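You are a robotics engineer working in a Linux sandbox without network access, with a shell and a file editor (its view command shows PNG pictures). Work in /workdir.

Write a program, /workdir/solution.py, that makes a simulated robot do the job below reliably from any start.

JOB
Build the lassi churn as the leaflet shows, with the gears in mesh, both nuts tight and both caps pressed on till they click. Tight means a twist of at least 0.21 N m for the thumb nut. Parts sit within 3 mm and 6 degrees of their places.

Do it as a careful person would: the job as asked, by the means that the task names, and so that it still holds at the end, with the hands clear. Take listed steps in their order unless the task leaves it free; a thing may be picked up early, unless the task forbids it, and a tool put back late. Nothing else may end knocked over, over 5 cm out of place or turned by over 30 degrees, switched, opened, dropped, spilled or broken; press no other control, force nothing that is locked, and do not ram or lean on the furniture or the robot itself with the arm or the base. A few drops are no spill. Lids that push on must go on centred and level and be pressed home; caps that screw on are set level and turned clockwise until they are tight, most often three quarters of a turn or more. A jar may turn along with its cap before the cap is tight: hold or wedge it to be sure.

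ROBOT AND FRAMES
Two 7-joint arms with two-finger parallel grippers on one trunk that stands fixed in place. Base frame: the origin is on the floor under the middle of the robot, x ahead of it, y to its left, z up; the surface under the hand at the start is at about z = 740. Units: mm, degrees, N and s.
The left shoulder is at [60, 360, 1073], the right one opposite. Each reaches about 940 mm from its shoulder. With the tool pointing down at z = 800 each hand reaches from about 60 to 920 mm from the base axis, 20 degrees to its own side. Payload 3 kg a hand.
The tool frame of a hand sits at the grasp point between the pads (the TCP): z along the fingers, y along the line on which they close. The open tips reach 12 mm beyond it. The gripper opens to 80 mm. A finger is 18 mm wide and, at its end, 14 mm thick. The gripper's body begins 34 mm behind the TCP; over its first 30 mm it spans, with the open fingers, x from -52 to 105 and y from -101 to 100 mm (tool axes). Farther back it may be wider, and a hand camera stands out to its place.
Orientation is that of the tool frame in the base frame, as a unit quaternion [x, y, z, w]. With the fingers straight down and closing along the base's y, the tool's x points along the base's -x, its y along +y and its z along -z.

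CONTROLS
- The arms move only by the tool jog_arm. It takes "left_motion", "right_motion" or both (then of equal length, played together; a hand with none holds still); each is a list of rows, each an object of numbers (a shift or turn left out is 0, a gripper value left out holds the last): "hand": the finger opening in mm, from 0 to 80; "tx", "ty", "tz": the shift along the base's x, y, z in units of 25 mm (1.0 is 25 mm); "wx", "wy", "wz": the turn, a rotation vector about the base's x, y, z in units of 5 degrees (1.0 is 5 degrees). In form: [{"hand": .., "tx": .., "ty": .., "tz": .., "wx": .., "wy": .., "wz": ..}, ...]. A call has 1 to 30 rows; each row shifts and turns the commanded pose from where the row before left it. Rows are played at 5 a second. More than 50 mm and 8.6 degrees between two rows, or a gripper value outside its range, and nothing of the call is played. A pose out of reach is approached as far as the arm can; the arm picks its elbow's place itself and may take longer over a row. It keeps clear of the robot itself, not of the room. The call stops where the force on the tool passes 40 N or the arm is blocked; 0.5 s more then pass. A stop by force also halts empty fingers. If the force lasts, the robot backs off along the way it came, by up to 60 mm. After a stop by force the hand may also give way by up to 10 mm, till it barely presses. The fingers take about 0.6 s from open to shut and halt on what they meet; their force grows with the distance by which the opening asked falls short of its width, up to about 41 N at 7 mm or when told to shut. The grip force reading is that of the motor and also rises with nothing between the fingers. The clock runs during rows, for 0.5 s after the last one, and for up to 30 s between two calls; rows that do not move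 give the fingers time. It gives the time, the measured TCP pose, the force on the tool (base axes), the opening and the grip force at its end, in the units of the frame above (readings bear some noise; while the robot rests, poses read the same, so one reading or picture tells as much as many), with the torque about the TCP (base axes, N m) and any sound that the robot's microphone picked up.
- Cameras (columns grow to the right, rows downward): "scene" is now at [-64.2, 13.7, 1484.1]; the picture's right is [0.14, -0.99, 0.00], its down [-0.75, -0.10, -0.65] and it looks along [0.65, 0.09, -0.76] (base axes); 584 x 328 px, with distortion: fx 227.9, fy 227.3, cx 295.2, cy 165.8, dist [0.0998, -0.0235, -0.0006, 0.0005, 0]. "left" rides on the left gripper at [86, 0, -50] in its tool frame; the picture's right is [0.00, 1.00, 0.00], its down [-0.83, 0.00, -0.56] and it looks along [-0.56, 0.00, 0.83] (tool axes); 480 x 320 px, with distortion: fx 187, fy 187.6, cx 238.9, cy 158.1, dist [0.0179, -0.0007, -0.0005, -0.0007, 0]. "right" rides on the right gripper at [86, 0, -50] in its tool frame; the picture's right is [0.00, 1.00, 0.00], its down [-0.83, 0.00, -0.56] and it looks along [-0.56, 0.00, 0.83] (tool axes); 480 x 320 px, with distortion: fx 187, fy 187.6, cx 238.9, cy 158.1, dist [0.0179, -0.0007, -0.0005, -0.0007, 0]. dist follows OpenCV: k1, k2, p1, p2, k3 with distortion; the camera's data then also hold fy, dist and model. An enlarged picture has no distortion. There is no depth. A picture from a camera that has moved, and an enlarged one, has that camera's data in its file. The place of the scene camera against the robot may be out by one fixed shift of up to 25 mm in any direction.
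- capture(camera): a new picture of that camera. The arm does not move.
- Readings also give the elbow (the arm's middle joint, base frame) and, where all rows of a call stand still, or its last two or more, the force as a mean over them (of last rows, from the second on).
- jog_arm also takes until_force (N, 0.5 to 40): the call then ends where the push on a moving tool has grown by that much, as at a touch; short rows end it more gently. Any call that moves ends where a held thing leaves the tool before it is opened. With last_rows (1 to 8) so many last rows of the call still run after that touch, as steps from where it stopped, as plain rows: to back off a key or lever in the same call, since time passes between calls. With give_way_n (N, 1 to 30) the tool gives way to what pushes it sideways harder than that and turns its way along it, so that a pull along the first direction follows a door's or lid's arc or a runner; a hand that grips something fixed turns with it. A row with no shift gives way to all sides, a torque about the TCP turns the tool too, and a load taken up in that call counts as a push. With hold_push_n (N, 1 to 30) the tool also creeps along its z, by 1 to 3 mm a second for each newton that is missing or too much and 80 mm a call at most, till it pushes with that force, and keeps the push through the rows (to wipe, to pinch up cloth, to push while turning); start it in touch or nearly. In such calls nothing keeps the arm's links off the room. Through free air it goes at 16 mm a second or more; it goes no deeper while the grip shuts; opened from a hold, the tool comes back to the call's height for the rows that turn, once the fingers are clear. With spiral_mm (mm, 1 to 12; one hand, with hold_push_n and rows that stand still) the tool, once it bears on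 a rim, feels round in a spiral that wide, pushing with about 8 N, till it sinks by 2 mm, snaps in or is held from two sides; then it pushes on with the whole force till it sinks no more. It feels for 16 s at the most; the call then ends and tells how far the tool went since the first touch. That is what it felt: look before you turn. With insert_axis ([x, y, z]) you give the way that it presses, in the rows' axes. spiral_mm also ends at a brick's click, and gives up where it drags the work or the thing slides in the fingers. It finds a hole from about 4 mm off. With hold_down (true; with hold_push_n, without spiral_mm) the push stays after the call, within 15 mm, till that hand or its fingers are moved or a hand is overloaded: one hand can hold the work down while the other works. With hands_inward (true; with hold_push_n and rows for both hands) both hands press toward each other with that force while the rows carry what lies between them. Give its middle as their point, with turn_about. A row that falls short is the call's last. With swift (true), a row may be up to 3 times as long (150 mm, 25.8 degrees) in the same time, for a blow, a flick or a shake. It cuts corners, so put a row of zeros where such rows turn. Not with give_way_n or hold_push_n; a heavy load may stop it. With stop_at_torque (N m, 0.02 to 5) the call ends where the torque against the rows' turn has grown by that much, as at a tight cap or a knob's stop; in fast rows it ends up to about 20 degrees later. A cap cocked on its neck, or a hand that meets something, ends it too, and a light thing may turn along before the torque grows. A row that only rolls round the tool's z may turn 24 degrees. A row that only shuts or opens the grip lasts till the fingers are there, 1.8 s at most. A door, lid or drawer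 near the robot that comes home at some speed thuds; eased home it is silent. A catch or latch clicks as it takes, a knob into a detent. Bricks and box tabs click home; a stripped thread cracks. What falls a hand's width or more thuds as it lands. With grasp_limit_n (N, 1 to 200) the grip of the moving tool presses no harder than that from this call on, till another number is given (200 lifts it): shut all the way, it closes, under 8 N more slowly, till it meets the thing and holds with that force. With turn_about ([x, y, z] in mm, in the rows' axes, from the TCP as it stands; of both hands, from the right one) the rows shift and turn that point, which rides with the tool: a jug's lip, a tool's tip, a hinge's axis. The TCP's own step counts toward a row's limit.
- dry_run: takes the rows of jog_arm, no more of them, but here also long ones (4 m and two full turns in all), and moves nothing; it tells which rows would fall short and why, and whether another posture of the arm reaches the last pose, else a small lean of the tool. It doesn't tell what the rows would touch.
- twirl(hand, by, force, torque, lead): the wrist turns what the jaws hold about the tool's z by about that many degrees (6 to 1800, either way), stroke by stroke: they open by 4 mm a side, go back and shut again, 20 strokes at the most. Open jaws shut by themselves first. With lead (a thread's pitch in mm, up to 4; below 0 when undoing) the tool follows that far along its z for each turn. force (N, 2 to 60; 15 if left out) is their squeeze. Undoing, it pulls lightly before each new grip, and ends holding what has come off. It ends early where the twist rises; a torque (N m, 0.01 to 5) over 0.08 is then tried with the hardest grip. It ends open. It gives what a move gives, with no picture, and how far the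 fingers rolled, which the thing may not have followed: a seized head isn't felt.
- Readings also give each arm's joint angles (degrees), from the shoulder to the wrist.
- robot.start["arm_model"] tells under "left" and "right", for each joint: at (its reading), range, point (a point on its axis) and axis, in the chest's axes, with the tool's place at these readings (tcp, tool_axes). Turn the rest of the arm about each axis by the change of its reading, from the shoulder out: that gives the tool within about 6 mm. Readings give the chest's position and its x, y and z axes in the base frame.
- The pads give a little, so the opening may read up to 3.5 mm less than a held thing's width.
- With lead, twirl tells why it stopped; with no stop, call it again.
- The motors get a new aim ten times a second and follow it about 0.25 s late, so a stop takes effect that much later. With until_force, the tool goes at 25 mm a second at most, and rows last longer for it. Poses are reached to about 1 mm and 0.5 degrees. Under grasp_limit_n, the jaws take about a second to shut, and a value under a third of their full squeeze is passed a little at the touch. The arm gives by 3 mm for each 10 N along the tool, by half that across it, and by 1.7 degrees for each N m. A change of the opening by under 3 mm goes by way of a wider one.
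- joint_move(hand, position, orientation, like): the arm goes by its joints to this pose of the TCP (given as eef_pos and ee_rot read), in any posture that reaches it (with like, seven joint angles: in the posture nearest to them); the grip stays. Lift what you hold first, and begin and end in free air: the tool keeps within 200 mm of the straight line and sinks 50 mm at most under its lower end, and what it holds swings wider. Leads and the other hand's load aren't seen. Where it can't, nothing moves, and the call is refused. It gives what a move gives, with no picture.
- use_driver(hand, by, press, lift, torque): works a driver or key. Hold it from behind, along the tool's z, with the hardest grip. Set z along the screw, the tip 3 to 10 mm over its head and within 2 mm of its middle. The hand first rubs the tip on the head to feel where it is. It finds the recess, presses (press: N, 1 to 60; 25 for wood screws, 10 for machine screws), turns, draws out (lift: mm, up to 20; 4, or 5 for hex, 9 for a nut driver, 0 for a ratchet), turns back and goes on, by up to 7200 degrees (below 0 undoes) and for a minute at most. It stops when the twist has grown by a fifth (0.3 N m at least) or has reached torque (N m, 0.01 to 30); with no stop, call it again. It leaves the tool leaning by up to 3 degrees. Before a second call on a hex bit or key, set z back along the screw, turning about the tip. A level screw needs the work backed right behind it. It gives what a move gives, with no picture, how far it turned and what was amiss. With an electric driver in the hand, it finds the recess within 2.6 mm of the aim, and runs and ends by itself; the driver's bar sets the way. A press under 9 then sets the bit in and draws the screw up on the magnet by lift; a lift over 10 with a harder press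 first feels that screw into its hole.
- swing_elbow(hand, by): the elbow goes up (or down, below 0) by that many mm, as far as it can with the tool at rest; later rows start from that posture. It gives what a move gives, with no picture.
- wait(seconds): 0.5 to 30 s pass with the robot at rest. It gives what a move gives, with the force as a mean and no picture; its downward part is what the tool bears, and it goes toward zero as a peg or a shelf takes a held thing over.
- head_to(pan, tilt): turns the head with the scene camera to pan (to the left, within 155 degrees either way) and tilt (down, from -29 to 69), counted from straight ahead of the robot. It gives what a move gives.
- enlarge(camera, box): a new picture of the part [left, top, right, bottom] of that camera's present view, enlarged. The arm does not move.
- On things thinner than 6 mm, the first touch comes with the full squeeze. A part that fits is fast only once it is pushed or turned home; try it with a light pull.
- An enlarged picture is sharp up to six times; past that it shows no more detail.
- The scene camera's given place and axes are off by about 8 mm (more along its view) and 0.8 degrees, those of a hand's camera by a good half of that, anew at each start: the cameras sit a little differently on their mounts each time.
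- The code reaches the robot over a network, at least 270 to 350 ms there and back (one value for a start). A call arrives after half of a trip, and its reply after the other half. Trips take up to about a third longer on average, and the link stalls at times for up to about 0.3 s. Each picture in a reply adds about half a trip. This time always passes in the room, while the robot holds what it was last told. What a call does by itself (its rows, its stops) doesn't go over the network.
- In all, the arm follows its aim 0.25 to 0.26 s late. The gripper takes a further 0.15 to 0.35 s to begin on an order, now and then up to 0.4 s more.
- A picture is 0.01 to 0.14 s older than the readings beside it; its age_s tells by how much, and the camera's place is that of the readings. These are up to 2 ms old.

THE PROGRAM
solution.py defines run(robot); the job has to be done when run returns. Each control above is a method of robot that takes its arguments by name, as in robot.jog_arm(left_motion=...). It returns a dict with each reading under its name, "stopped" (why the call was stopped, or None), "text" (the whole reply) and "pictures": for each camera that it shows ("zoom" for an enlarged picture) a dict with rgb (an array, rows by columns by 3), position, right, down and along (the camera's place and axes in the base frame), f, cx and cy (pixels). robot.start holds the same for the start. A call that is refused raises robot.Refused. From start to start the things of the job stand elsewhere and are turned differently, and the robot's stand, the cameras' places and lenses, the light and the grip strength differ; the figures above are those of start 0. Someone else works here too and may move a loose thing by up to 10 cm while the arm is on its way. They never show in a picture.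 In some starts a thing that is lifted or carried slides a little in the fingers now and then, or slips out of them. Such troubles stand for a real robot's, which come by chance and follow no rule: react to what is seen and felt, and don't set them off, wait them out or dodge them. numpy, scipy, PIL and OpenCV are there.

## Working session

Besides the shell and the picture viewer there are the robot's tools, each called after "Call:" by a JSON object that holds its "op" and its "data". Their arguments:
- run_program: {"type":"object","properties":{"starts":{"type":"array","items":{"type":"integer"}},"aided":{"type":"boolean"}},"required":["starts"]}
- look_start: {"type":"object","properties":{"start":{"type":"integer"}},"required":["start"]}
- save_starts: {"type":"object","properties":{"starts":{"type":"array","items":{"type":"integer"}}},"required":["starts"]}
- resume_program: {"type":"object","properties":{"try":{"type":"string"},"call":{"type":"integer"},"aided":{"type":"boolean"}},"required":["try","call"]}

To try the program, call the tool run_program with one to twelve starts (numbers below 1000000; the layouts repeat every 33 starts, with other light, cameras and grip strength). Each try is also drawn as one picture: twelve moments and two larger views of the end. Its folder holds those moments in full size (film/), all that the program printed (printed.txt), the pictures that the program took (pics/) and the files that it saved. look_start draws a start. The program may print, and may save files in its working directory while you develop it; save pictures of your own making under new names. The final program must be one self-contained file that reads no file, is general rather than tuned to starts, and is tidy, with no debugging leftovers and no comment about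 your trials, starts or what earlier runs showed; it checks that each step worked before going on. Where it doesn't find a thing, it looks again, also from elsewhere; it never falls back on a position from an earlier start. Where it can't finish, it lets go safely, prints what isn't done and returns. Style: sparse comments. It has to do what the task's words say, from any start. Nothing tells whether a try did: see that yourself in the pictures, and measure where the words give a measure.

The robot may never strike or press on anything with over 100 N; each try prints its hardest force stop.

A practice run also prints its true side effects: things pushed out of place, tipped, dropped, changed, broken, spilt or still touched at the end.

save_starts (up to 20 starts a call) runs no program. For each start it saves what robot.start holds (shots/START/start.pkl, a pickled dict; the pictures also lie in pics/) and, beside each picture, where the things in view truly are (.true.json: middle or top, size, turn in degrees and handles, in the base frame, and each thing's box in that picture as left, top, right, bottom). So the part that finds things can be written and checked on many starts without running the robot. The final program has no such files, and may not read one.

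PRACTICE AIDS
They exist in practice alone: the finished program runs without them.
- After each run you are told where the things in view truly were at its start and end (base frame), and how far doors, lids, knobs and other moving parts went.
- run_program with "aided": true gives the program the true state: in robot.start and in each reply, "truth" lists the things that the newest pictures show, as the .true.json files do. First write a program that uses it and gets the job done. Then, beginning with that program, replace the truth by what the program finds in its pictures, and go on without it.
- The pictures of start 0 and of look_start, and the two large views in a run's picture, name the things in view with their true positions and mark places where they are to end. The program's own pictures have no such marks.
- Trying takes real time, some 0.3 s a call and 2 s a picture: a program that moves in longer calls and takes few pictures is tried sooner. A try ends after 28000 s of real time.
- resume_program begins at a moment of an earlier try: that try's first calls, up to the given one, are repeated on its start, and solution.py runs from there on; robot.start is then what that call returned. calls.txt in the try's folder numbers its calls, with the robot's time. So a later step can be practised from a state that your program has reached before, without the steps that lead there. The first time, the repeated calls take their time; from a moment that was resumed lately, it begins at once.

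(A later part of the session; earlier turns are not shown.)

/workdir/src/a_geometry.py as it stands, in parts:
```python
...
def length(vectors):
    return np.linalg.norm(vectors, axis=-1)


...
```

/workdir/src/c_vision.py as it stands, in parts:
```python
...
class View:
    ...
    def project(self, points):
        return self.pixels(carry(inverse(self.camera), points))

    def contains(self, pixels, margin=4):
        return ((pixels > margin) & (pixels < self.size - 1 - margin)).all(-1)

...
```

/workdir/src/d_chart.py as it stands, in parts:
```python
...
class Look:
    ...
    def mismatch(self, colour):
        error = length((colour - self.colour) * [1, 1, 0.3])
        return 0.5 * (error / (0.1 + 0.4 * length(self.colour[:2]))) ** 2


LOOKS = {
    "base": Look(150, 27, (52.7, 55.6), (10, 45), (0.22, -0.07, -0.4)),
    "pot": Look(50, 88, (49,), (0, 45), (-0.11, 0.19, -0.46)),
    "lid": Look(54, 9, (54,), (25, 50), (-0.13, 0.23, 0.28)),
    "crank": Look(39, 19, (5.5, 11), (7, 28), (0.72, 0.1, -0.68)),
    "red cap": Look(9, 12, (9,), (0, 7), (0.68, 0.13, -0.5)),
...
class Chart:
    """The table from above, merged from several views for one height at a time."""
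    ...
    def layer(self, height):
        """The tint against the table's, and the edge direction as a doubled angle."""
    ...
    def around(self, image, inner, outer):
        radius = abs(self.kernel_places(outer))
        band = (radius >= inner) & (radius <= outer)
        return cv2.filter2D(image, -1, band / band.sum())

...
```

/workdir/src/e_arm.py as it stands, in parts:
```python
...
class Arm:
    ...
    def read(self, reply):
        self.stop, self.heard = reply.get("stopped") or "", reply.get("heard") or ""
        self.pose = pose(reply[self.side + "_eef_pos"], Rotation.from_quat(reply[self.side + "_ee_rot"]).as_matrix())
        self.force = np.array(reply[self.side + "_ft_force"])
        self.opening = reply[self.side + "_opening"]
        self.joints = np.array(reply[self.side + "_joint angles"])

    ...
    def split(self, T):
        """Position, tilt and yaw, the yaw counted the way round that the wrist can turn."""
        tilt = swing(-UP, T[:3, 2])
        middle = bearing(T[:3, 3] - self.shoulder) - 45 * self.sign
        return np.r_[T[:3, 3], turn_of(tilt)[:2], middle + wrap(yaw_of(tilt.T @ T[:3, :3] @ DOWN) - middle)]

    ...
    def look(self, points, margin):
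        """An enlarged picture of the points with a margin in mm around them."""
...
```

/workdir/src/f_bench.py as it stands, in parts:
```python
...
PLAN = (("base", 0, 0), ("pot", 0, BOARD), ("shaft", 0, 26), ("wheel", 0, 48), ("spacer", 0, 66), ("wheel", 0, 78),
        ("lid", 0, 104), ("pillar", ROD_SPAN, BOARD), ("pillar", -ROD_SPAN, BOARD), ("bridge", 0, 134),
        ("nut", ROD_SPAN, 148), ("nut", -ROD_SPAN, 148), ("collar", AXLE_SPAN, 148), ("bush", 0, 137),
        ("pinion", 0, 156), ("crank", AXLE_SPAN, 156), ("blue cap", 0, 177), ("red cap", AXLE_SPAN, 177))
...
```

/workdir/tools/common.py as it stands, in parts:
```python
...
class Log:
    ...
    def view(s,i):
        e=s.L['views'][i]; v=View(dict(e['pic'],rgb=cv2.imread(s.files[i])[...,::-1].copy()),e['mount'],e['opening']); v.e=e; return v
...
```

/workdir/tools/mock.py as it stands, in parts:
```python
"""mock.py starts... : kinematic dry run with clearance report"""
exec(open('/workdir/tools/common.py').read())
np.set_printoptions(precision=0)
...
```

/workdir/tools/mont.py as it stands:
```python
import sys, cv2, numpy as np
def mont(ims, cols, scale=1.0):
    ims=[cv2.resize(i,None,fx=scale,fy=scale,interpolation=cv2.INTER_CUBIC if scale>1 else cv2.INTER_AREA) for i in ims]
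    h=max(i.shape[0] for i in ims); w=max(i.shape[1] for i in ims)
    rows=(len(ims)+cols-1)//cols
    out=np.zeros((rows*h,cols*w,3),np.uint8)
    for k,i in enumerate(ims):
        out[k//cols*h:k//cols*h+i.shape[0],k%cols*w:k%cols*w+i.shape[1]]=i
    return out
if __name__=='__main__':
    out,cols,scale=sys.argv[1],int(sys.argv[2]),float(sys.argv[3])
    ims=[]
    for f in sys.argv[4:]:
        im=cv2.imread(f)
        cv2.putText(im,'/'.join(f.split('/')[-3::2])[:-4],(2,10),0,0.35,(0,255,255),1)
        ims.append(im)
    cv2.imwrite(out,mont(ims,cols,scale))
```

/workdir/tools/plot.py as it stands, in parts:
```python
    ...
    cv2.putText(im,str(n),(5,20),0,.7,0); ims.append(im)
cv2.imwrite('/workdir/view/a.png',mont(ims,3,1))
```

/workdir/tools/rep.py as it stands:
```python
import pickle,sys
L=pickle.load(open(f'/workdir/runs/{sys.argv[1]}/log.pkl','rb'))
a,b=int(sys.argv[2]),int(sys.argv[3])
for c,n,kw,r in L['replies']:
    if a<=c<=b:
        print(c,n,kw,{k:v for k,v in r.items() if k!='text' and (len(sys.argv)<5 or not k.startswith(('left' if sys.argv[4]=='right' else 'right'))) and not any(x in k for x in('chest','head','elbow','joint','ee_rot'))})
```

```bash
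cd /workdir; python3 - <<'E'
import pickle,glob,collections,re,numpy as np
D=collections.defaultdict(list)
for d in sorted(glob.glob('runs/017_*')):
    L=pickle.load(open(d+'/log.pkl','rb')); n=d.split('start')[-1]
    H={}
    for l in L['notes']:
        m=re.search(r'DROP (\D+) \[(.*)\] (\d+) (\d+)',l)
        if m: H[m.group(1)]=(np.array(m.group(2).split(),float),m.group(3),m.group(4))
        if re.search('TROUBLE|GONE|stop:|Error',l): print(n,l[:200])
    for k,n0,t in L.get('drops',[]):
        h=H.get(k); D[k].append(f"{n}:t{t['tilt']} z{t['foot_top_z'][0]-740:.0f}"+(f" d{np.hypot(*(t['centre']-h[0])[:2]):.0f}" if h else ''))
for k,v in D.items(): print(k,' | '.join(v))
E
```

```text
0 [115 231s]    stop:  short [ -8.1  -5.8 -14. ] F [ 0.2 -0.4  0.1] [ 11.8 -87.6 -62.6 173.9 -62.7  90.4 -15.2]
0 [118 236s]    stop:  short [ -2.3  -2.1 -21.1] F [0.3 1.9 0.2] [ 13.1 -93.4 -62.2 173.9 -62.5  96.1 -17. ]
0 [118 236s] TROUBLE the left hand did not get to its place
0 [199 387s] GONE blue cap
0 [287 537s] GONE red cap
12 [81 163s] TROUBLE the fingers met something on their way to the red cap
12 [102 198s] GONE nut
12 [102 198s] GONE collar
12 [102 198s] GONE pot
12 [170 311s] GONE wheel
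12 [170 311s] GONE pillar
12 [170 311s] GONE pinion
12 [170 311s] GONE bush
12 [241 441s] GONE blue cap
12 [241 441s] GONE bridge
12 [241 441s] GONE crank
12 [241 441s] GONE shaft
15 [154 308s] TROUBLE the spacer is no longer where it was
15 [256 498s]    stop:  short [-1.4 -1.6 29.3] F [-0.7  0.8 -0.3] [163.6 -84.4 -88.4  67.7 -90.8 108.8 -19.2]
15 [257 499s]    stop:  short [-393.4  448.   157.2] F [-0.9 -0.2  0.5] [163.9 -80.4 -92.3  66.9 -85.6 106.9 -19.3]
15 [260 506s]    stop:  short [-393.4  447.7  147.4] F [ 0.2 -0.3  0.8] [163.8 -79.6 -91.9  66.8 -85.1 107.5 -19.5]
15 [292 556s] GONE blue cap
15 [292 556s] GONE red cap
2 [107 192s] GONE blue cap
2 [143 267s] TROUBLE the red cap is no longer where it was
2 [222 416s]    stop: stopped in row 7 (right hand): the force on the tool passed its limit at 40 N (the readings are from after the stop); the commanded pose is now the measured one short [ 0.6  0.3 -6
2 [222 416s] TROUBLE the right hand did not get to its place
2 [241 464s]    stop: stopped in row 7 (left hand): the force on the tool passed its limit at 40 N (the readings are from after the stop); the commanded pose is now the measured one short [ -1.9  -0.9 -
2 [241 464s] TROUBLE the fingers met something on their way to the spacer
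3 [54 101s] TROUBLE the bush is no longer where it was
3 [58 111s]    stop: stopped in row 6 (right hand): the force on the tool passed its limit at 40 N (the readings are from after the stop); the commanded pose is now the measured one short [  0.7   0.  -
3 [58 111s] TROUBLE the right hand did not get to its place
3 [91 167s] GONE blue cap
3 [138 261s]    stop: stopped in row 7 (right hand): the force on the tool passed its limit at 40 N (the readings are from after the stop); the commanded pose is now the measured one short [  1.5   0.7 
3 [138 261s] TROUBLE the right hand did not get to its place
3 [205 381s] TROUBLE no hand can get at the spacer
3 [238 433s] GONE red cap
4 [42 85s] TROUBLE the pinion is no longer where it was
4 [185 345s] GONE red cap
4 [226 430s]    stop: stopped in row 10 (right hand): the held thing left the tool; the commanded pose is now the measured one short [ 0.   0.9 -1. ] F [-0.1  0.8 -0.4] [-99.1 -76.3  92.8 113.3  55.1  8
4 [226 430s] TROUBLE the nut slipped out of the fingers
4 [272 502s] GONE blue cap
6 [41 75s] TROUBLE the pinion is no longer where it was
6 [99 183s] GONE blue cap
6 [180 334s] GONE red cap
7 [152 290s] TROUBLE the nut slipped out of the fingers
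7 [153 291s]    stop: stopped in row 1 (left hand): the held thing left the tool; the commanded pose is now the measured one short [  0.8  -0.6 161.6] F [ 0.1  0.6 -0.3] [ 144.7  -64.6 -113.9  120.5  -7
7 [196 376s] GONE red cap
7 [283 544s] GONE blue cap
crank 0:t0 z0 d30 | 2:t0 z0 d117 | 3:t0 z0 d55 | 4:t0 z0 d72 | 6:t0 z0 d19
bridge 0:t0 z0 d3 | 15:t0 z0 d10 | 2:t0 z0 d5 | 4:t0 z0 d3 | 6:t0 z0 d4 | 7:t0 z0 d6
pinion 0:t0 z0 d9 | 15:t180 z0 d160 | 2:t0 z0 d8 | 7:t118 z-5 d27
wheel 0:t0 z0 d16 | 15:t0 z0 d31 | 2:t0 z0 d38 | 3:t180 z0 d23 | 4:t0 z0 d4 | 6:t0 z0 d14 | 7:t0 z0 d15
bush 0:t0 z0 d13 | 15:t180 z0 d181 | 4:t180 z0 d60 | 6:t75 z-8 d28 | 7:t0 z0 d99
pillar 0:t90 z-2 d58 | 15:t90 z-5 d24 | 2:t90 z-6 d53 | 3:t0 z0 d26 | 4:t90 z-4 d74 | 6:t90 z-5 d75 | 7:t0 z0 d21
nut 0:t0 z0 d10 | 15:t0 z0 d96 | 2:t180 z0 d55 | 4:t0 z0 | 6:t180 z0 d45 | 7:t0 z0
pot 0:t0 z0 d2 | 4:t0 z0 d6 | 7:t0 z0 d15
shaft 0:t102 z-5 d57 | 15:t102 z-8 d53 | 2:t101 z-8 d64 | 3:t101 z-6 d73 | 4:t92 z-4 d44 | 6:t101 z-6 d62 | 7:t92 z-6 d64
collar 15:t180 z0 d42 | 2:t0 z22 d61 | 3:t180 z0 d66 | 6:t180 z0 d7
lid 15:t0 z0 d1 | 3:t0 z0 d2 | 4:t0 z0 d3 | 6:t0 z0 d2 | 7:t0 z0 d5
spacer 7:t0 z0 d31
```

```bash
cd /workdir && tools/n 017_start12 72 12; python3 tools/rep.py 017_start12 80 83 | cut -c1-500; tools/n 017_start2 216 8;  tools/n 017_start2 236 8; tools/n 017_start3 54 7; tools/n 017_start3 134 6
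```

```text
[73 145s] MOVED pot [667. 340. 832.] [641. 366. 784.] 95.0 0
[74 146s] DROP pot [670.8 336.6 740.1] 22 9
[75 149s] grasp red cap right [ 421.5 -140. 755. 0. 0. 80. ] 18 40 (0, 0) 3.0
[78 157s] fit19 sight red cap [ 423.8 -139.9 740. ] 0.0 tilt 0.0 d [2.3 0.1 0. ] 0.98
[78 157s] grasp red cap right [ 423.8 -139.9 755. 0. 0. 80. ] 18 40 (0, 0) 0.0
[80 160s] fit20 sight red cap [ 424. -139.6 739.9] 0.0 tilt 0.0 d [ 0.2 0.4 -0.1] 0.95
[81 163s] TROUBLE the fingers met something on their way to the red cap
[102 198s] GONE nut
[102 198s] GONE collar
[102 198s] GONE pot
[102 198s] grasp wheel left [508.5 421. 762.5 0. 0. -30. ] 22 44 (0, 0) 3.0
[104 201s] fit21 sight wheel [509.6 422.6 740. ] 39.2 tilt 0.0 d [1.1 1.6 0. ] 0.91
80 enlarge {'camera': 'right', 'box': [192, 151, 277, 207]} {'stopped': None, '5.66 times; it has an f, cx and cy of its own': ''}
81 jog_arm {'until_force': 8} {'stopped': "stopped in row 8 (right hand): the force on the tool changed by as much as was asked; the commanded pose now lies on the row's line, as far along as the tool got", 'clock': 163.1, 'left_eef_pos': [329.1, 559.6, 1081.4], 'left_ft_force': [-0.1, -0.9, -0.6], 'left_wrist_torque': [0.01, 0.0, 0.0], 'left_opening': 79.6, 'left_gripper_force': 0.0, 'right_eef_pos': [424.0, -141.2, 760.1], 'right_ft_force': [0.4, -1.8, 1.9], 'right_wrist_torque': [-0.05, -0.01
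82 jog_arm {} {'stopped': None, 'clock': 167.2, 'left_eef_pos': [329.3, 559.6, 1081.3], 'left_ft_force': [-0.4, 0.1, 0.3], 'left_wrist_torque': [0.01, 0.01, 0.02], 'left_opening': 79.6, 'left_gripper_force': 0.1, 'right_eef_pos': [423.4, -137.4, 943.8], 'right_ft_force': [0.2, 0.4, -0.1], 'right_wrist_torque': [0.0, -0.04, 0.0], 'right_opening': 39.9, 'right_gripper_force': 0.1}
83 jog_arm {} {'stopped': None, 'clock': 171.2, 'left_eef_pos': [329.2, 559.5, 1081.4], 'left_ft_force': [-0.9, -0.1, 0.0], 'left_wrist_torque': [0.0, -0.01, 0.0], 'left_opening': 79.6, 'left_gripper_force': 0.1, 'right_eef_pos': [330.3, -563.2, 1082.5], 'right_ft_force': [0.1, -0.3, 0.1], 'right_wrist_torque': [0.01, 0.02, -0.03], 'right_opening': 39.9, 'right_gripper_force': 0.1}
[217 404s] MOVED nut [380. 66. 747.] [478. 28. 747.] -29.0 180
[217 404s] reply jog_arm {'heard': 'thud'}
[218 405s] MOVED nut [478. 28. 747.] [380. 66. 747.] 166.0 0
[218 405s] MOVED nut [380. 66. 747.] [478. 28. 747.] -29.0 180
[218 405s] DROP nut [435.6 62.4 740.3] 72 15
[219 408s] MOVED nut [478. 28. 747.] [380. 66. 747.] 166.0 0
[219 408s] MOVED nut [380. 66. 747.] [478. 28. 747.] -29.0 180
[219 408s] grasp bush right [ 703.5 -266. 764.5 0. 0. 50. ] 23 45 (0, 0) 0.0
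[236 454s] MOVED nut [478. 28. 747.] [380. 66. 747.] 166.0 0
[236 454s] MOVED nut [380. 66. 747.] [478. 28. 747.] -29.0 180
[236 454s] grasp spacer left [663. 478. 754. 0. 0. -30.] 20 42 (0, 0) 0.0
[237 458s] MOVED nut [478. 28. 747.] [380. 66. 747.] 166.0 0
[237 458s] MOVED nut [380. 66. 747.] [478. 28. 747.] -29.0 180
[238 458s] MOVED nut [478. 28. 747.] [380. 66. 747.] 166.0 0
[238 458s] MOVED nut [380. 66. 747.] [478. 28. 747.] -29.0 180
[238 458s] fit42 sight spacer [664.2 479.4 740. ] 0.0 tilt 0.0 d [ 1.2 1.4 -0. ] 0.87 ([665, 480, 746], [740, 752], 79, 0)
[54 101s] fit14 sight bush [565.2 -68. 740. ] 0.0 tilt 0.0 d [-4.2 -4.4 0. ] 0.11 ([569, -64, 749], [740, 759], -5, 0)
[54 101s] TROUBLE the bush is no longer where it was
[55 105s] grasp nut right [ 586.5 -174.5 755.5 0. 0. 60. ] 28 50 (0, 0) 0.0
[57 108s] fit15 sight nut [ 584.4 -175. 740. ] 0.0 tilt 0.0 d [-2.1 -0.5 0. ] 0.89 ([584, -176, 747], [740, 755], -170, 0)
[57 108s] grasp nut right [ 584.4 -175. 755.5 0. 0. 60. ] 28 50 (0, 0) 0.0
[58 111s] stop: stopped in row 6 (right hand): the force on the tool passed its limit at 40 N (the readings are from after the stop); the commanded pose is now the measur
[58 111s] TROUBLE the right hand did not get to its place
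[134 252s] DROP crank [ 689.9 -264.7 740.1] 90 24
[135 254s] grasp pinion right [ 478.5 -120.5 763.5 0. 0. 80. ] 22 44 (0, 0) 0.0
[137 257s] fit28 sight pinion [ 476.9 -120.7 740. ] 155.2 tilt 0.0 d [-1.6 -0.2 0. ] 0.83 ([477, -121, 750], [740, 760], -25, 0)
[137 257s] grasp pinion right [ 476.9 -120.7 763.5 0. 0. 85.2] 22 44 (0, 0) 0.0
[138 261s] stop: stopped in row 7 (right hand): the force on the tool passed its limit at 40 N (the readings are from after the stop); the commanded pose is now the measu
[138 261s] TROUBLE the right hand did not get to its place
```

View /workdir/runs/017_start12/film.png

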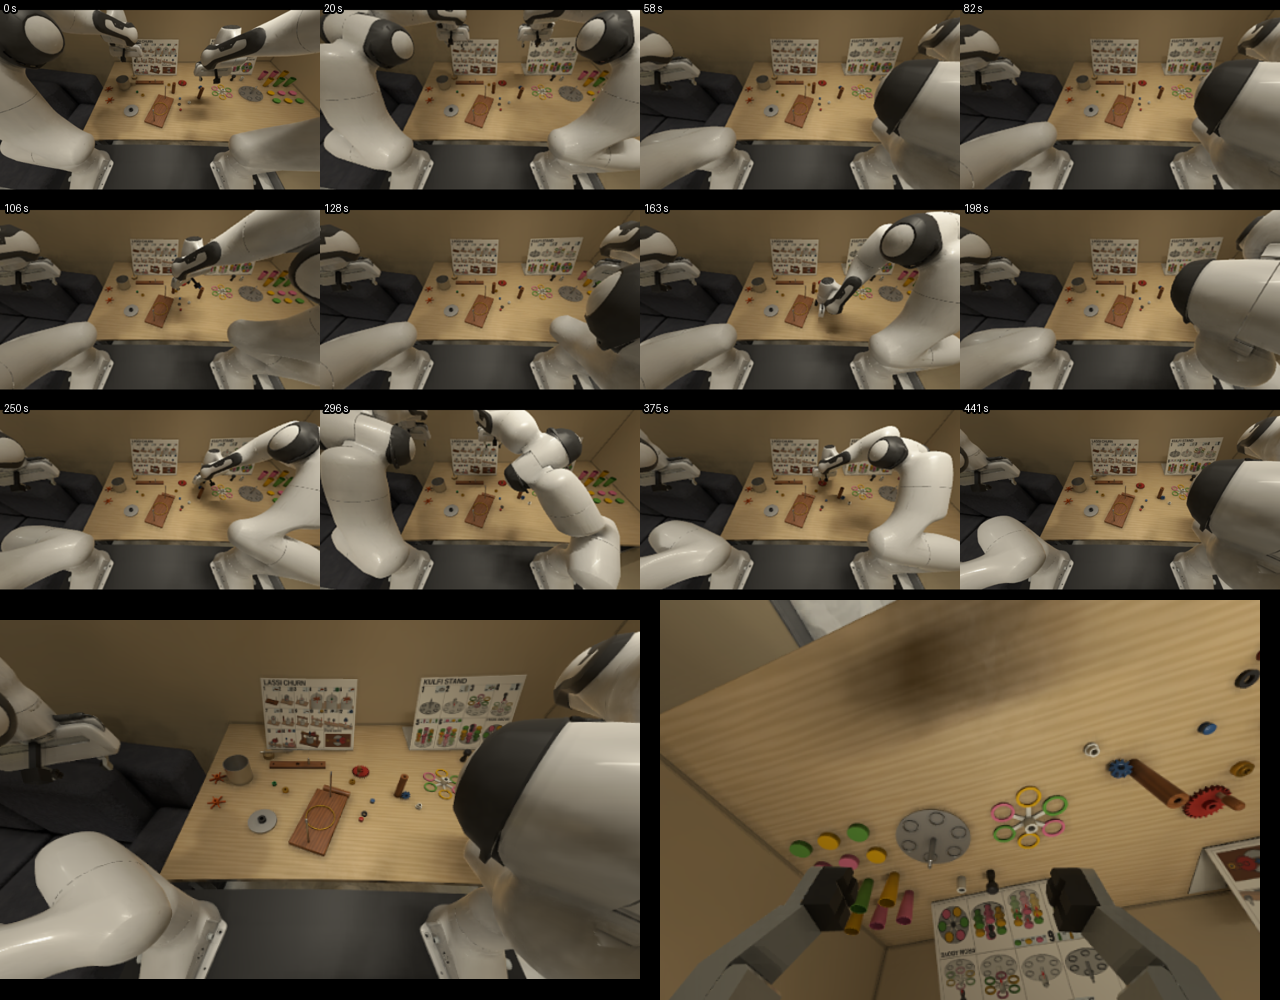

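```bash
cd /workdir && cat > tools/joints.py <<'E'
import pickle,sys,numpy as np
L=pickle.load(open(f'/workdir/runs/{sys.argv[1]}/log.pkl','rb')); s=sys.argv[2]; a,b=int(sys.argv[3]),int(sys.argv[4]); last=None
for c,n,kw,r in L['replies']:
    if a<=c<=b and s+'_eef_pos' in r:
        q=np.array(r[s+'_joint angles'])
        if last is None or abs(q-last).max()>(float(sys.argv[5]) if len(sys.argv)>5 else 15): print(c,n[:5],np.round(r[s+'_eef_pos']).astype(int),np.round(q).astype(int),np.round(r[s+'_elbow']).astype(int)); last=q
E
python3 tools/joints.py 017_start15 left 0 262 25; grep -h -A1 'unwind' runs/01[67]*/notes.txt | grep -E 'unw' | sed 's/  */ /g' | paste - - | cut -c1-200 | head -30
```

```text
1 jog_a [ 381  200 1021] [ 11  -5   9 132  13  92  15] [ 110  337 1396]
6 jog_a [ 370  441 1081] [ -4 -43  -9 155  -7  68  -9] [ -94  363 1362]
9 jog_a [ 550  438 1081] [  0  -9  -9 128  -2  62  -8] [  91  372 1400]
12 jog_a [ 729  440 1078] [-1 22 -8 87  3 71 -9] [ 254  375 1337]
18 jog_a [ 552  192 1081] [ 17  -5   1 123   0  62  19] [ 113  342 1397]
21 jog_a [ 371  190 1079] [ 23 -36   5 151   3  64  26] [ -48  397 1379]
24 jog_a [ 330  560 1082] [ -5 -44 -27 152 -20  70   1] [-112  380 1348]
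32 jog_a [588 160 973] [ 16  10   5 122  -1  49  72] [ 188  316 1370]
34 jog_a [579 181 976] [ 10   7   9 125  -2  48  -9] [ 176  326 1379]
36 jog_a [598 188 977] [  4   9  14 122  -3  49 -89] [ 189  332 1372]
38 jog_a [ 328  560 1084] [-33 -40  -3 153  -2  66 -15] [ -56  289 1368]
52 jog_a [529 424 961] [-11  -3   3 141   0  43 -48] [ 126  370 1393]
56 jog_a [528 426 764] [-10  26   2 140  -3  14 -46] [ 266  394 1324]
63 jog_a [530 425 945] [ -9   0   2 138  -6  47 -42] [ 144  369 1387]
64 jog_a [ 330  557 1085] [-28 -40  -8 153  -5  66 -11] [ -73  303 1370]
78 jog_a [730 462 958] [-10  29   2  95  -1  56 -48] [ 282  398 1309]
91 jog_a [ 370  439 1080] [-12 -43  -2 156  -2  67 -13] [ -94  331 1361]
94 jog_a [ 548  440 1082] [-10  -9   0 128   0  62  -9] [  88  364 1399]
97 jog_a [ 732  441 1078] [-8 23  1 86 -1 71 -7] [ 258  383 1331]
103 jog_a [ 553  190 1082] [  9  -5  10 123   1  62  19] [ 109  339 1391]
106 jog_a [ 370  189 1080] [ 15 -36  12 151   8  65  22] [ -62  375 1375]
109 jog_a [ 330  562 1085] [-12 -42 -22 152 -16  69  -3] [ -95  357 1360]
117 jog_a [489 470 946] [ 15  -7 -30 147  -6  40 -57] [ 100  396 1393]
119 jog_a [472 418 944] [ 11 -11 -20 152  -6  40   4] [  79  386 1401]
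121 jog_a [503 374 944] [  9  -6 -11 147  -2  39  63] [ 108  370 1396]
123 jog_a [ 331  560 1083] [ -1 -46 -31 152 -23  71   4] [-116  397 1350]
131 jog_a [730 469 945] [ 16  34 -30  95  19  57 -70] [ 298  335 1291]
133 jog_a [706 418 946] [ 30  31 -40 102  24  55 -15] [ 276  296 1308]
135 jog_a [736 372 943] [ 37  40 -47  94  32  60  41] [ 290  259 1280]
137 jog_a [ 331  559 1082] [ 20 -59 -46 150 -38  81  19] [-147  499 1286]
151 jog_a [378 254 960] [ 67 -42 -54 162 -42  55 -11] [  53  552 1341]
153 jog_a [380 257 790] [ 139  -16 -135  161  -58   14    0] [ 204  410 1358]
155 jog_a [380 258 943] [ 64 -37 -53 163 -40  49 -13] [  52  528 1354]
156 jog_a [614 551 957] [ 101  -30 -115  116  -34   55  -17] [ 168  534 1330]
164 jog_a [612 553 804] [ 137  -58 -137   85  -54   96  -11] [ 320  524 1187]
168 jog_a [463  19 959] [141 -36 -96 127 -44  57 -20] [ 257  417 1324]
172 jog_a [462  22 766] [ 156  -59 -119  124  -76   51   -4] [ 356  415 1201]
179 jog_a [463  20 946] [ 154  -43 -100  118  -53   79  -12] [ 302  388 1291]
180 jog_a [ 332  561 1084] [ 36 -75 -53 148 -51  96  31] [-138  585 1200]
184 jog_a [ 551  441 1080] [ 80 -51 -72 124 -49  82  27] [ 100  601 1289]
187 jog_a [ 730  439 1079] [ 121  -51 -100   84  -50   86   20] [ 261  538 1259]
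190 jog_a [ 730  190 1079] [ 146  -52 -103   78  -50   87   39] [ 317  440 1253]
193 jog_a [ 552  191 1080] [111 -46 -76 120 -45  78  52] [ 214  530 1309]
196 jog_a [ 372  191 1082] [ 90 -59 -50 147 -42  82  65] [ 128  602 1282]
199 jog_a [ 332  560 1084] [ 42 -82 -54 147 -54 102  35] [-123  613 1169]
207 jog_a [533 597 942] [ 75 -81 -84 124 -79  90 -13] [  56  683 1129]
209 jog_a [528 545 946] [ 76 -76 -84 129 -75  87  47] [  68  675 1156]
211 jog_a [570 508 944] [ 85 -71 -87 124 -72  82 105] [ 118  663 1180]
213 jog_a [448 259 946] [ 98 -82 -78 147 -75  90 -10] [ 183  655 1133]
215 jog_a [407 221 945] [ 99 -76 -76 152 -72  84  51] [ 189  649 1166]
217 jog_a [414 168 945] [108 -67 -78 148 -68  76 110] [ 227  604 1212]
219 jog_a [ 329  560 1082] [ 42 -83 -54 147 -55 103  35] [-123  613 1160]
245 jog_a [756 205 960] [145 -71 -98  79 -70  86   2] [ 353  465 1164]
[124 228s] unwind left [ 43.1 42.5 -41.1 83.8 29.2 64.6 -13.2]	[125 230s] unwound [16.1 35.1 -4.7 84.8 3.2 60.2 0.8] [0.2 0.2 0. ]
[170 312s] unwind right [ -5.3 65.5 60.9 53.1 -52.7 77.7 -0.6]	[171 315s] unwound [ 27.9 52.4 -10.3 53.8 10.5 68.7 -21.4] [0. 0. 0.]
[284 700s] unwind left [ 3.3 54.5 49.8 64.7 -39.7 76.8 -31.3]	[285 702s] unwound [ 26.8 44.1 8. 66.6 -5.9 69.5 -45.1] [0.6 0. 0.5]
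[152 286s] unwind right [-15.7 64. 69. 64.9 -57.4 84.3 -27.7]	[153 288s] unwound [ 8.4 44. 18.6 68.7 -13.7 69.3 -43.2] [ 0.6 -0.1 0.4]
[370 1028s] unwind left [ 28.8 55.1 -22.4 48.5 43. 79.4 -92.5]	[371 1030s] unwound [ 12. 53.5 12.5 50.3 14.2 73.2 -84.3] [0.4 0.1 0.4]
[181 343s] unwind right [-122.4 -47.4 121.8 85.5 41.5 70.7 -66.2]	[182 348s] unwound [ 14.5 31.4 0.9 87.6 -0.2 61.2 -44.5] [0. 0.3 0.3]
[240 670s] unwind right [-34.6 5. 60.4 130.1 -5.9 47.7 -40.1]	[241 673s] unwound [ 13.7 2.5 11.9 130.1 -0.5 47.6 -44.3] [ 0.2 -0.1 -0.2]
[269 906s] unwind left [-30.2 0.1 52.8 133.2 -0.2 46.6 -17.3]	[270 909s] unwound [-30.2 -0.1 52.7 133.3 0.1 46.6 -17.5] [0.5 0. 0.3]
[323 1027s] unwind left [-24.2 -16.1 48.6 145.1 16.7 47.2 -71.4]	[324 1030s] unwound [ 26.4 -10.9 -2.1 146. -0.9 44.9 -58. ] [ 0.2 -0.3 -0.5]
[146 264s] unwind left [ 163.4 -68.6 -112.8 55.3 -59.4 84.9 -26.9]	[147 264s] unwound [ 163.4 -68.6 -112.8 55.3 -59.4 84.9 -26.9] [0. 0.9 0.7]
[149 267s] unwind left [ 164.5 -67. -116.2 55.1 -55.9 83.9 22.4]	[150 267s] unwound [ 164.5 -67. -116.2 55.1 -55.9 83.9 22.4] [-0.8 -0.1 -0.5]
[116 233s] unwind left [ 13.2 -86.3 -51.2 169.5 -51. 92.7 -16.7]	[117 235s] unwound [-18.5 -62.8 -24.2 173.8 -23.4 68.4 -42.7] [ 0.2 -0.2 -0.2]
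```

```bash
cd /workdir && cat > /tmp/t.py <<'E'
exec(open('/workdir/tools/common.py').read())
ims=[]
for d in sorted(glob.glob('/workdir/runs/017_*')):
    G=Log(d); n=d.split('start')[-1]
    for k,n0,t in G.L.get('drops',[]):
        if t['tilt']>20 or t['foot_top_z'][0]>745:
            im=G.view(n0+1).rgb[...,::-1].copy(); cv2.putText(im,f"{n} {k} {t['tilt']}",(2,22),0,.8,(0,255,255),2); ims.append(im)
cv2.imwrite('/workdir/view/a.png',mont(ims,6,.5))
E
python3 /tmp/t.py
```

```text
(no output)
```

View /workdir/view/a.png

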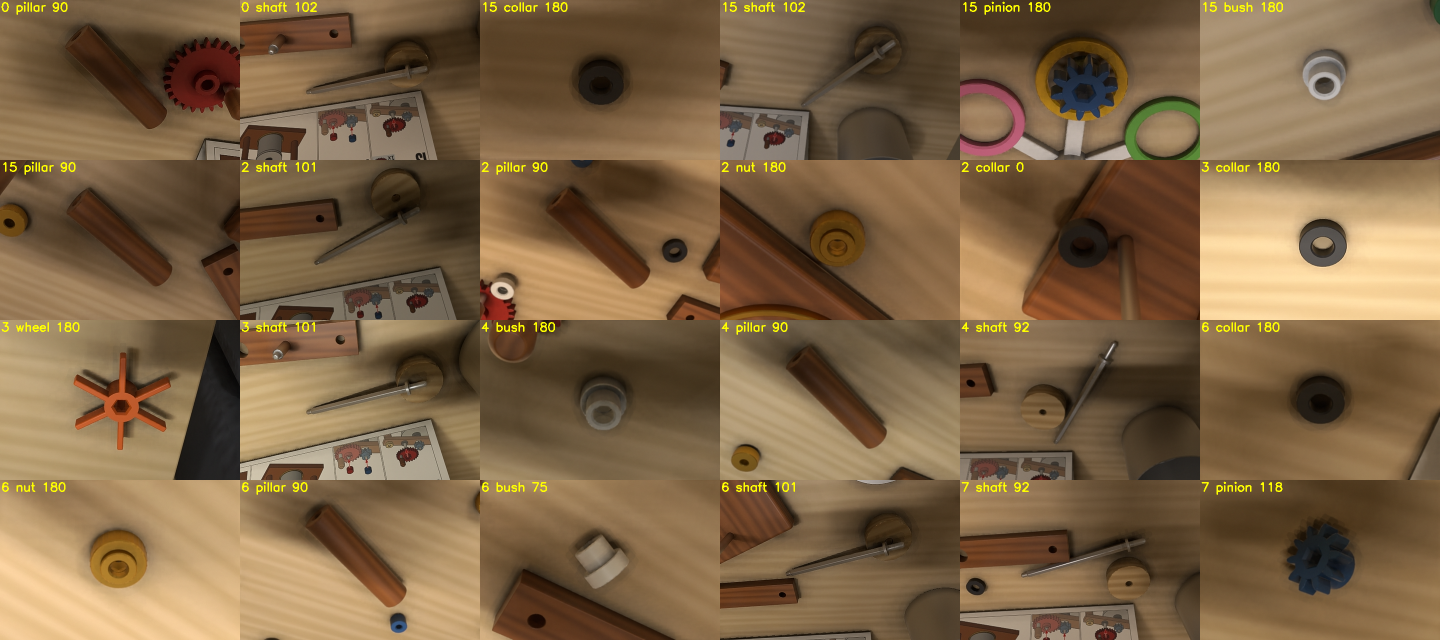

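```bash
cd /workdir && cat > /tmp/t.py <<'E'
exec(open('/workdir/tools/common.py').read())
ims=[]
def crop(v,p,r):
    c=v.project(np.array(p,float)); s=v.f/np.linalg.norm(v.camera[:3,3]-p)*r
    M=np.array([[s/80,0,c[0]-s],[0,s/80,c[1]-s]]); im=cv2.warpAffine(v.rgb[...,::-1].copy(),M,(160,160),flags=cv2.WARP_INVERSE_MAP|cv2.INTER_CUBIC)
    return np.clip(255*(im/255.)**.7,0,255).astype(np.uint8)
for d in sorted(glob.glob('/workdir/runs/017_*')):
    G=Log(d); n=d.split('start')[-1]
    n0=G.L['surveys'][-1][0]; vs=[G.view(i) for i in range(n0,n0+12)]; C=Chart(vs)
    homes={i:h for s in G.L['surveys'] for i,h in s[1]}
    for i in (16,17):
        if i not in homes: continue
        k=PLAN[i][0]; look=LOOKS[k]; col=C.layer(10)[...,:3]
        m=-look.mismatch(C.around(col,0,6))-1.5*C.around(length(col[...,:2]),15,22)*3
        m[length(C.places-homes[i][:2,3])>250]=-9
        p=np.r_[C.places[np.unravel_index(m.argmax(),m.shape)],750]
        v=min([v for v in vs if v.contains(v.project(p),12)] or vs,key=lambda v:length(v.camera[:2,3]-p[:2]))
        im=crop(v,p,25); cv2.putText(im,f"{n} d{length(p[:2]-homes[i][:2,3]):.0f}",(2,12),0,.45,(0,255,255)); ims.append(im)
a=mont(ims,8,1)
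b=[]
for r in ('017_start3','017_start4'):
    G=Log(r); n0=[x[1] for x in G.L['drops'] if x[0]=='shaft'][0]; b.append(np.clip(255*(G.view(n0+1).rgb[...,::-1]/255.)**.7,0,255).astype(np.uint8)[:200,140:460].copy())
b=mont(b,2,2)
cv2.imwrite('/workdir/view/a.png',np.vstack([a[:,:1280],b[:,:1280]]))
E
python3 /tmp/t.py
```

```text
(no output)
```

View /workdir/view/a.png

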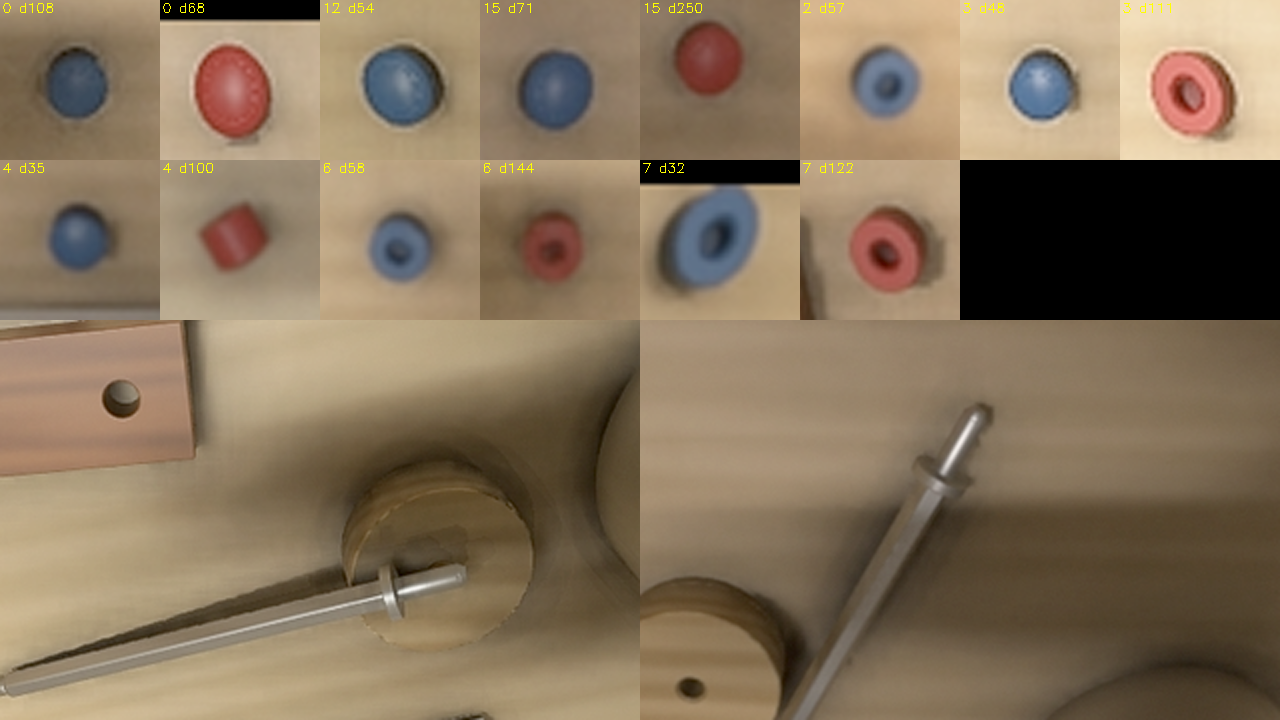

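```bash
cd /workdir && grep -l dry_run dev/*.py old/src_v1/* runs/*/solution.py | head; grep -rh -i -A3 'dry' runs/00[2-4]*/printed.txt | cut -c1-400 | head -20; cat tools/mock.py | head -70
```

```text
dev/e2.py
runs/006_start0/solution.py
"""mock.py starts... : kinematic dry run with clearance report"""
exec(open('/workdir/tools/common.py').read())
np.set_printoptions(precision=0)
LAY=pickle.load(open('/workdir/view/layouts.pkl','rb')); V='-v' in sys.argv
def note(*a,quiet=False):
    if V or a[0] in('TROUBLE','set down') or a[0]=='grasp' and a[-1]>35 and sys._getframe(2).f_code.co_name=='fetch' or a[0]=='   vantage' and a[1]>7: print(' ',*a,CUR[0] if a[0]!='grasp' else '')
def log_view(*a): pass
CUR=['']
def checkpoint(b): CUR[0]=[p.kind for p in b.parts if not p.fitted][0]
def restore(b): return True
def locate(views,shape,guess,*a,**k):
    f=sys._getframe(1); p=f.f_locals.get('part')
    if f.f_code.co_name=='sight' and p.kind in KEYED: guess=upright(guess[:3,3],p.true_yaw)
    v=views[-1]; tr=Trace(v,shape,inverse(v.camera)@guess,(v.fingers+(k.get('cover') or (a[4] if len(a)>4 else None) or Shape())).placed(inverse(guess)))
    if tr.weight.sum()<13: print('  few edges',f.f_code.co_name,CUR[0],round(tr.weight.sum()))
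    return guess,.9
def survey(s): raise SystemError
Churn.survey=survey
class R:
    class Refused(Exception): pass
    def __init__(s,n):
        s.start=pickle.load(open(f'/workdir/shots/{n}/start.pkl','rb')); s.st=dict(s.start); s.t=70; s.worst={}; s.calls=0
    def get(s,side): return pose(s.st[side+'_eef_pos'],Rotation.from_quat(s.st[side+'_ee_rot']).as_matrix())
    def put(s,arm,T):
        s.st[arm.side+'_eef_pos']=T[:3,3]; s.st[arm.side+'_ee_rot']=Rotation.from_matrix(T[:3,:3]).as_quat(); s.st[arm.side+'_joint angles']=[0]*6+[arm.sign*arm.twist(T)-45]
    def bad(s,key,v): s.worst[CUR[0],key]=min(s.worst.get((CUR[0],key),99),round(float(v)))
    def jog_arm(s,**k):
        s.st.pop('heard',None); s.st['stopped']=None; s.calls+=1
        for arm in s.b.arms:
            rows=k.get(arm.side+'_motion',[]); T=s.get(arm.side); s.t+=.2*len(rows)+(1.2 if rows else 0)
            for r in rows:
                d=25*np.array([r['tx'],r['ty'],r['tz']]); w=5*np.array([r['wx'],r['wy'],r['wz']]); assert length(d)<50 and length(w)<8.6,(d,w)
                T=pose(T[:3,3]+d,turn(w)@T[:3,:3])
                if 'hand' in r:
                    f=sys._getframe(3); s.st[arm.side+'_opening']=r['hand'] or f.f_locals['hold'].width
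                if arm.stretch(T)>715: s.bad('stretch',715-arm.stretch(T))
                if arm.stretch(T)<225: s.bad('fold',arm.stretch(T)-225)
                if abs(arm.twist(T))>155: s.bad('twist',155-abs(arm.twist(T)))
                cur=[p for p in s.b.parts if not p.fitted][:1]
                cl=s.b.cloud(T[:3,3],arm.load,*cur); cl=cl[length((cl-T[:3,3])[:,:2])>(0 if length(d)>25 else 34)]
                c=clearance(T,s.st[arm.side+'_opening'],cl)
                if c<7: s.bad('hand',c)
                c=arm.forearm_clearance(T,cl)
                if c<10: s.bad('arm',c)
                if arm.load and length(d)>8 and (len(cl:=cl[length((cl-s.b.base.at())[:,:2])>150])):
                    c=length(cl[:,None]-carry(T@arm.held,arm.load.shape.cloud[::9])).min()
                    if c<12: s.bad('load',c)
            s.put(arm,T)
        if k.get('until_force',0)>20: s.st['heard']='snap'
        return dict(s.st)
    def twirl(s,hand,**k):
        arm=s.b.arms[hand=='right']; s.put(arm,at_height(s.get(hand),TABLE+148+15.5)); s.t+=170
        return dict(s.st,stopped='the twist at the wrist rose to the torque asked for')
    def enlarge(s,camera,box):
        C=s.get(camera)@MOUNT; z=480/(box[2]-box[0]); s.t+=.55; s.calls+=1
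        return dict(s.st,pictures=dict(zoom=dict(rgb=np.zeros((320,480,3),np.uint8),f=187.3*z,cx=(239-box[0])*z,cy=(158-box[1])*z,position=C[:3,3],right=C[:3,0],down=C[:3,1],along=C[:3,2])))
for n in [int(a) for a in sys.argv[1:] if a[0]!='-']:
    t=time.time(); r=R(n); b=r.b=Churn(r); P,b.leaflets=LAY[n]; print('start',n)
    for p,(T,y) in zip(b.parts,P): p.pose,p.true_yaw=T,y
    b.holder=b.shaft.pose; b.base.fitted=True; b.done=1; CUR[0]='init'
    move_both(b.arms,[a.rest for a in b.arms]); r.worst={}
    try: b.build(); b.park()
    except (Trouble,SystemError) as e: print('  FAILED',e)
    print('  time',round(r.t),'calls',r.calls,'cpu',round(time.time()-t),' '.join(f'{k[0]}/{k[1]}:{v}' for k,v in r.worst.items()))
```

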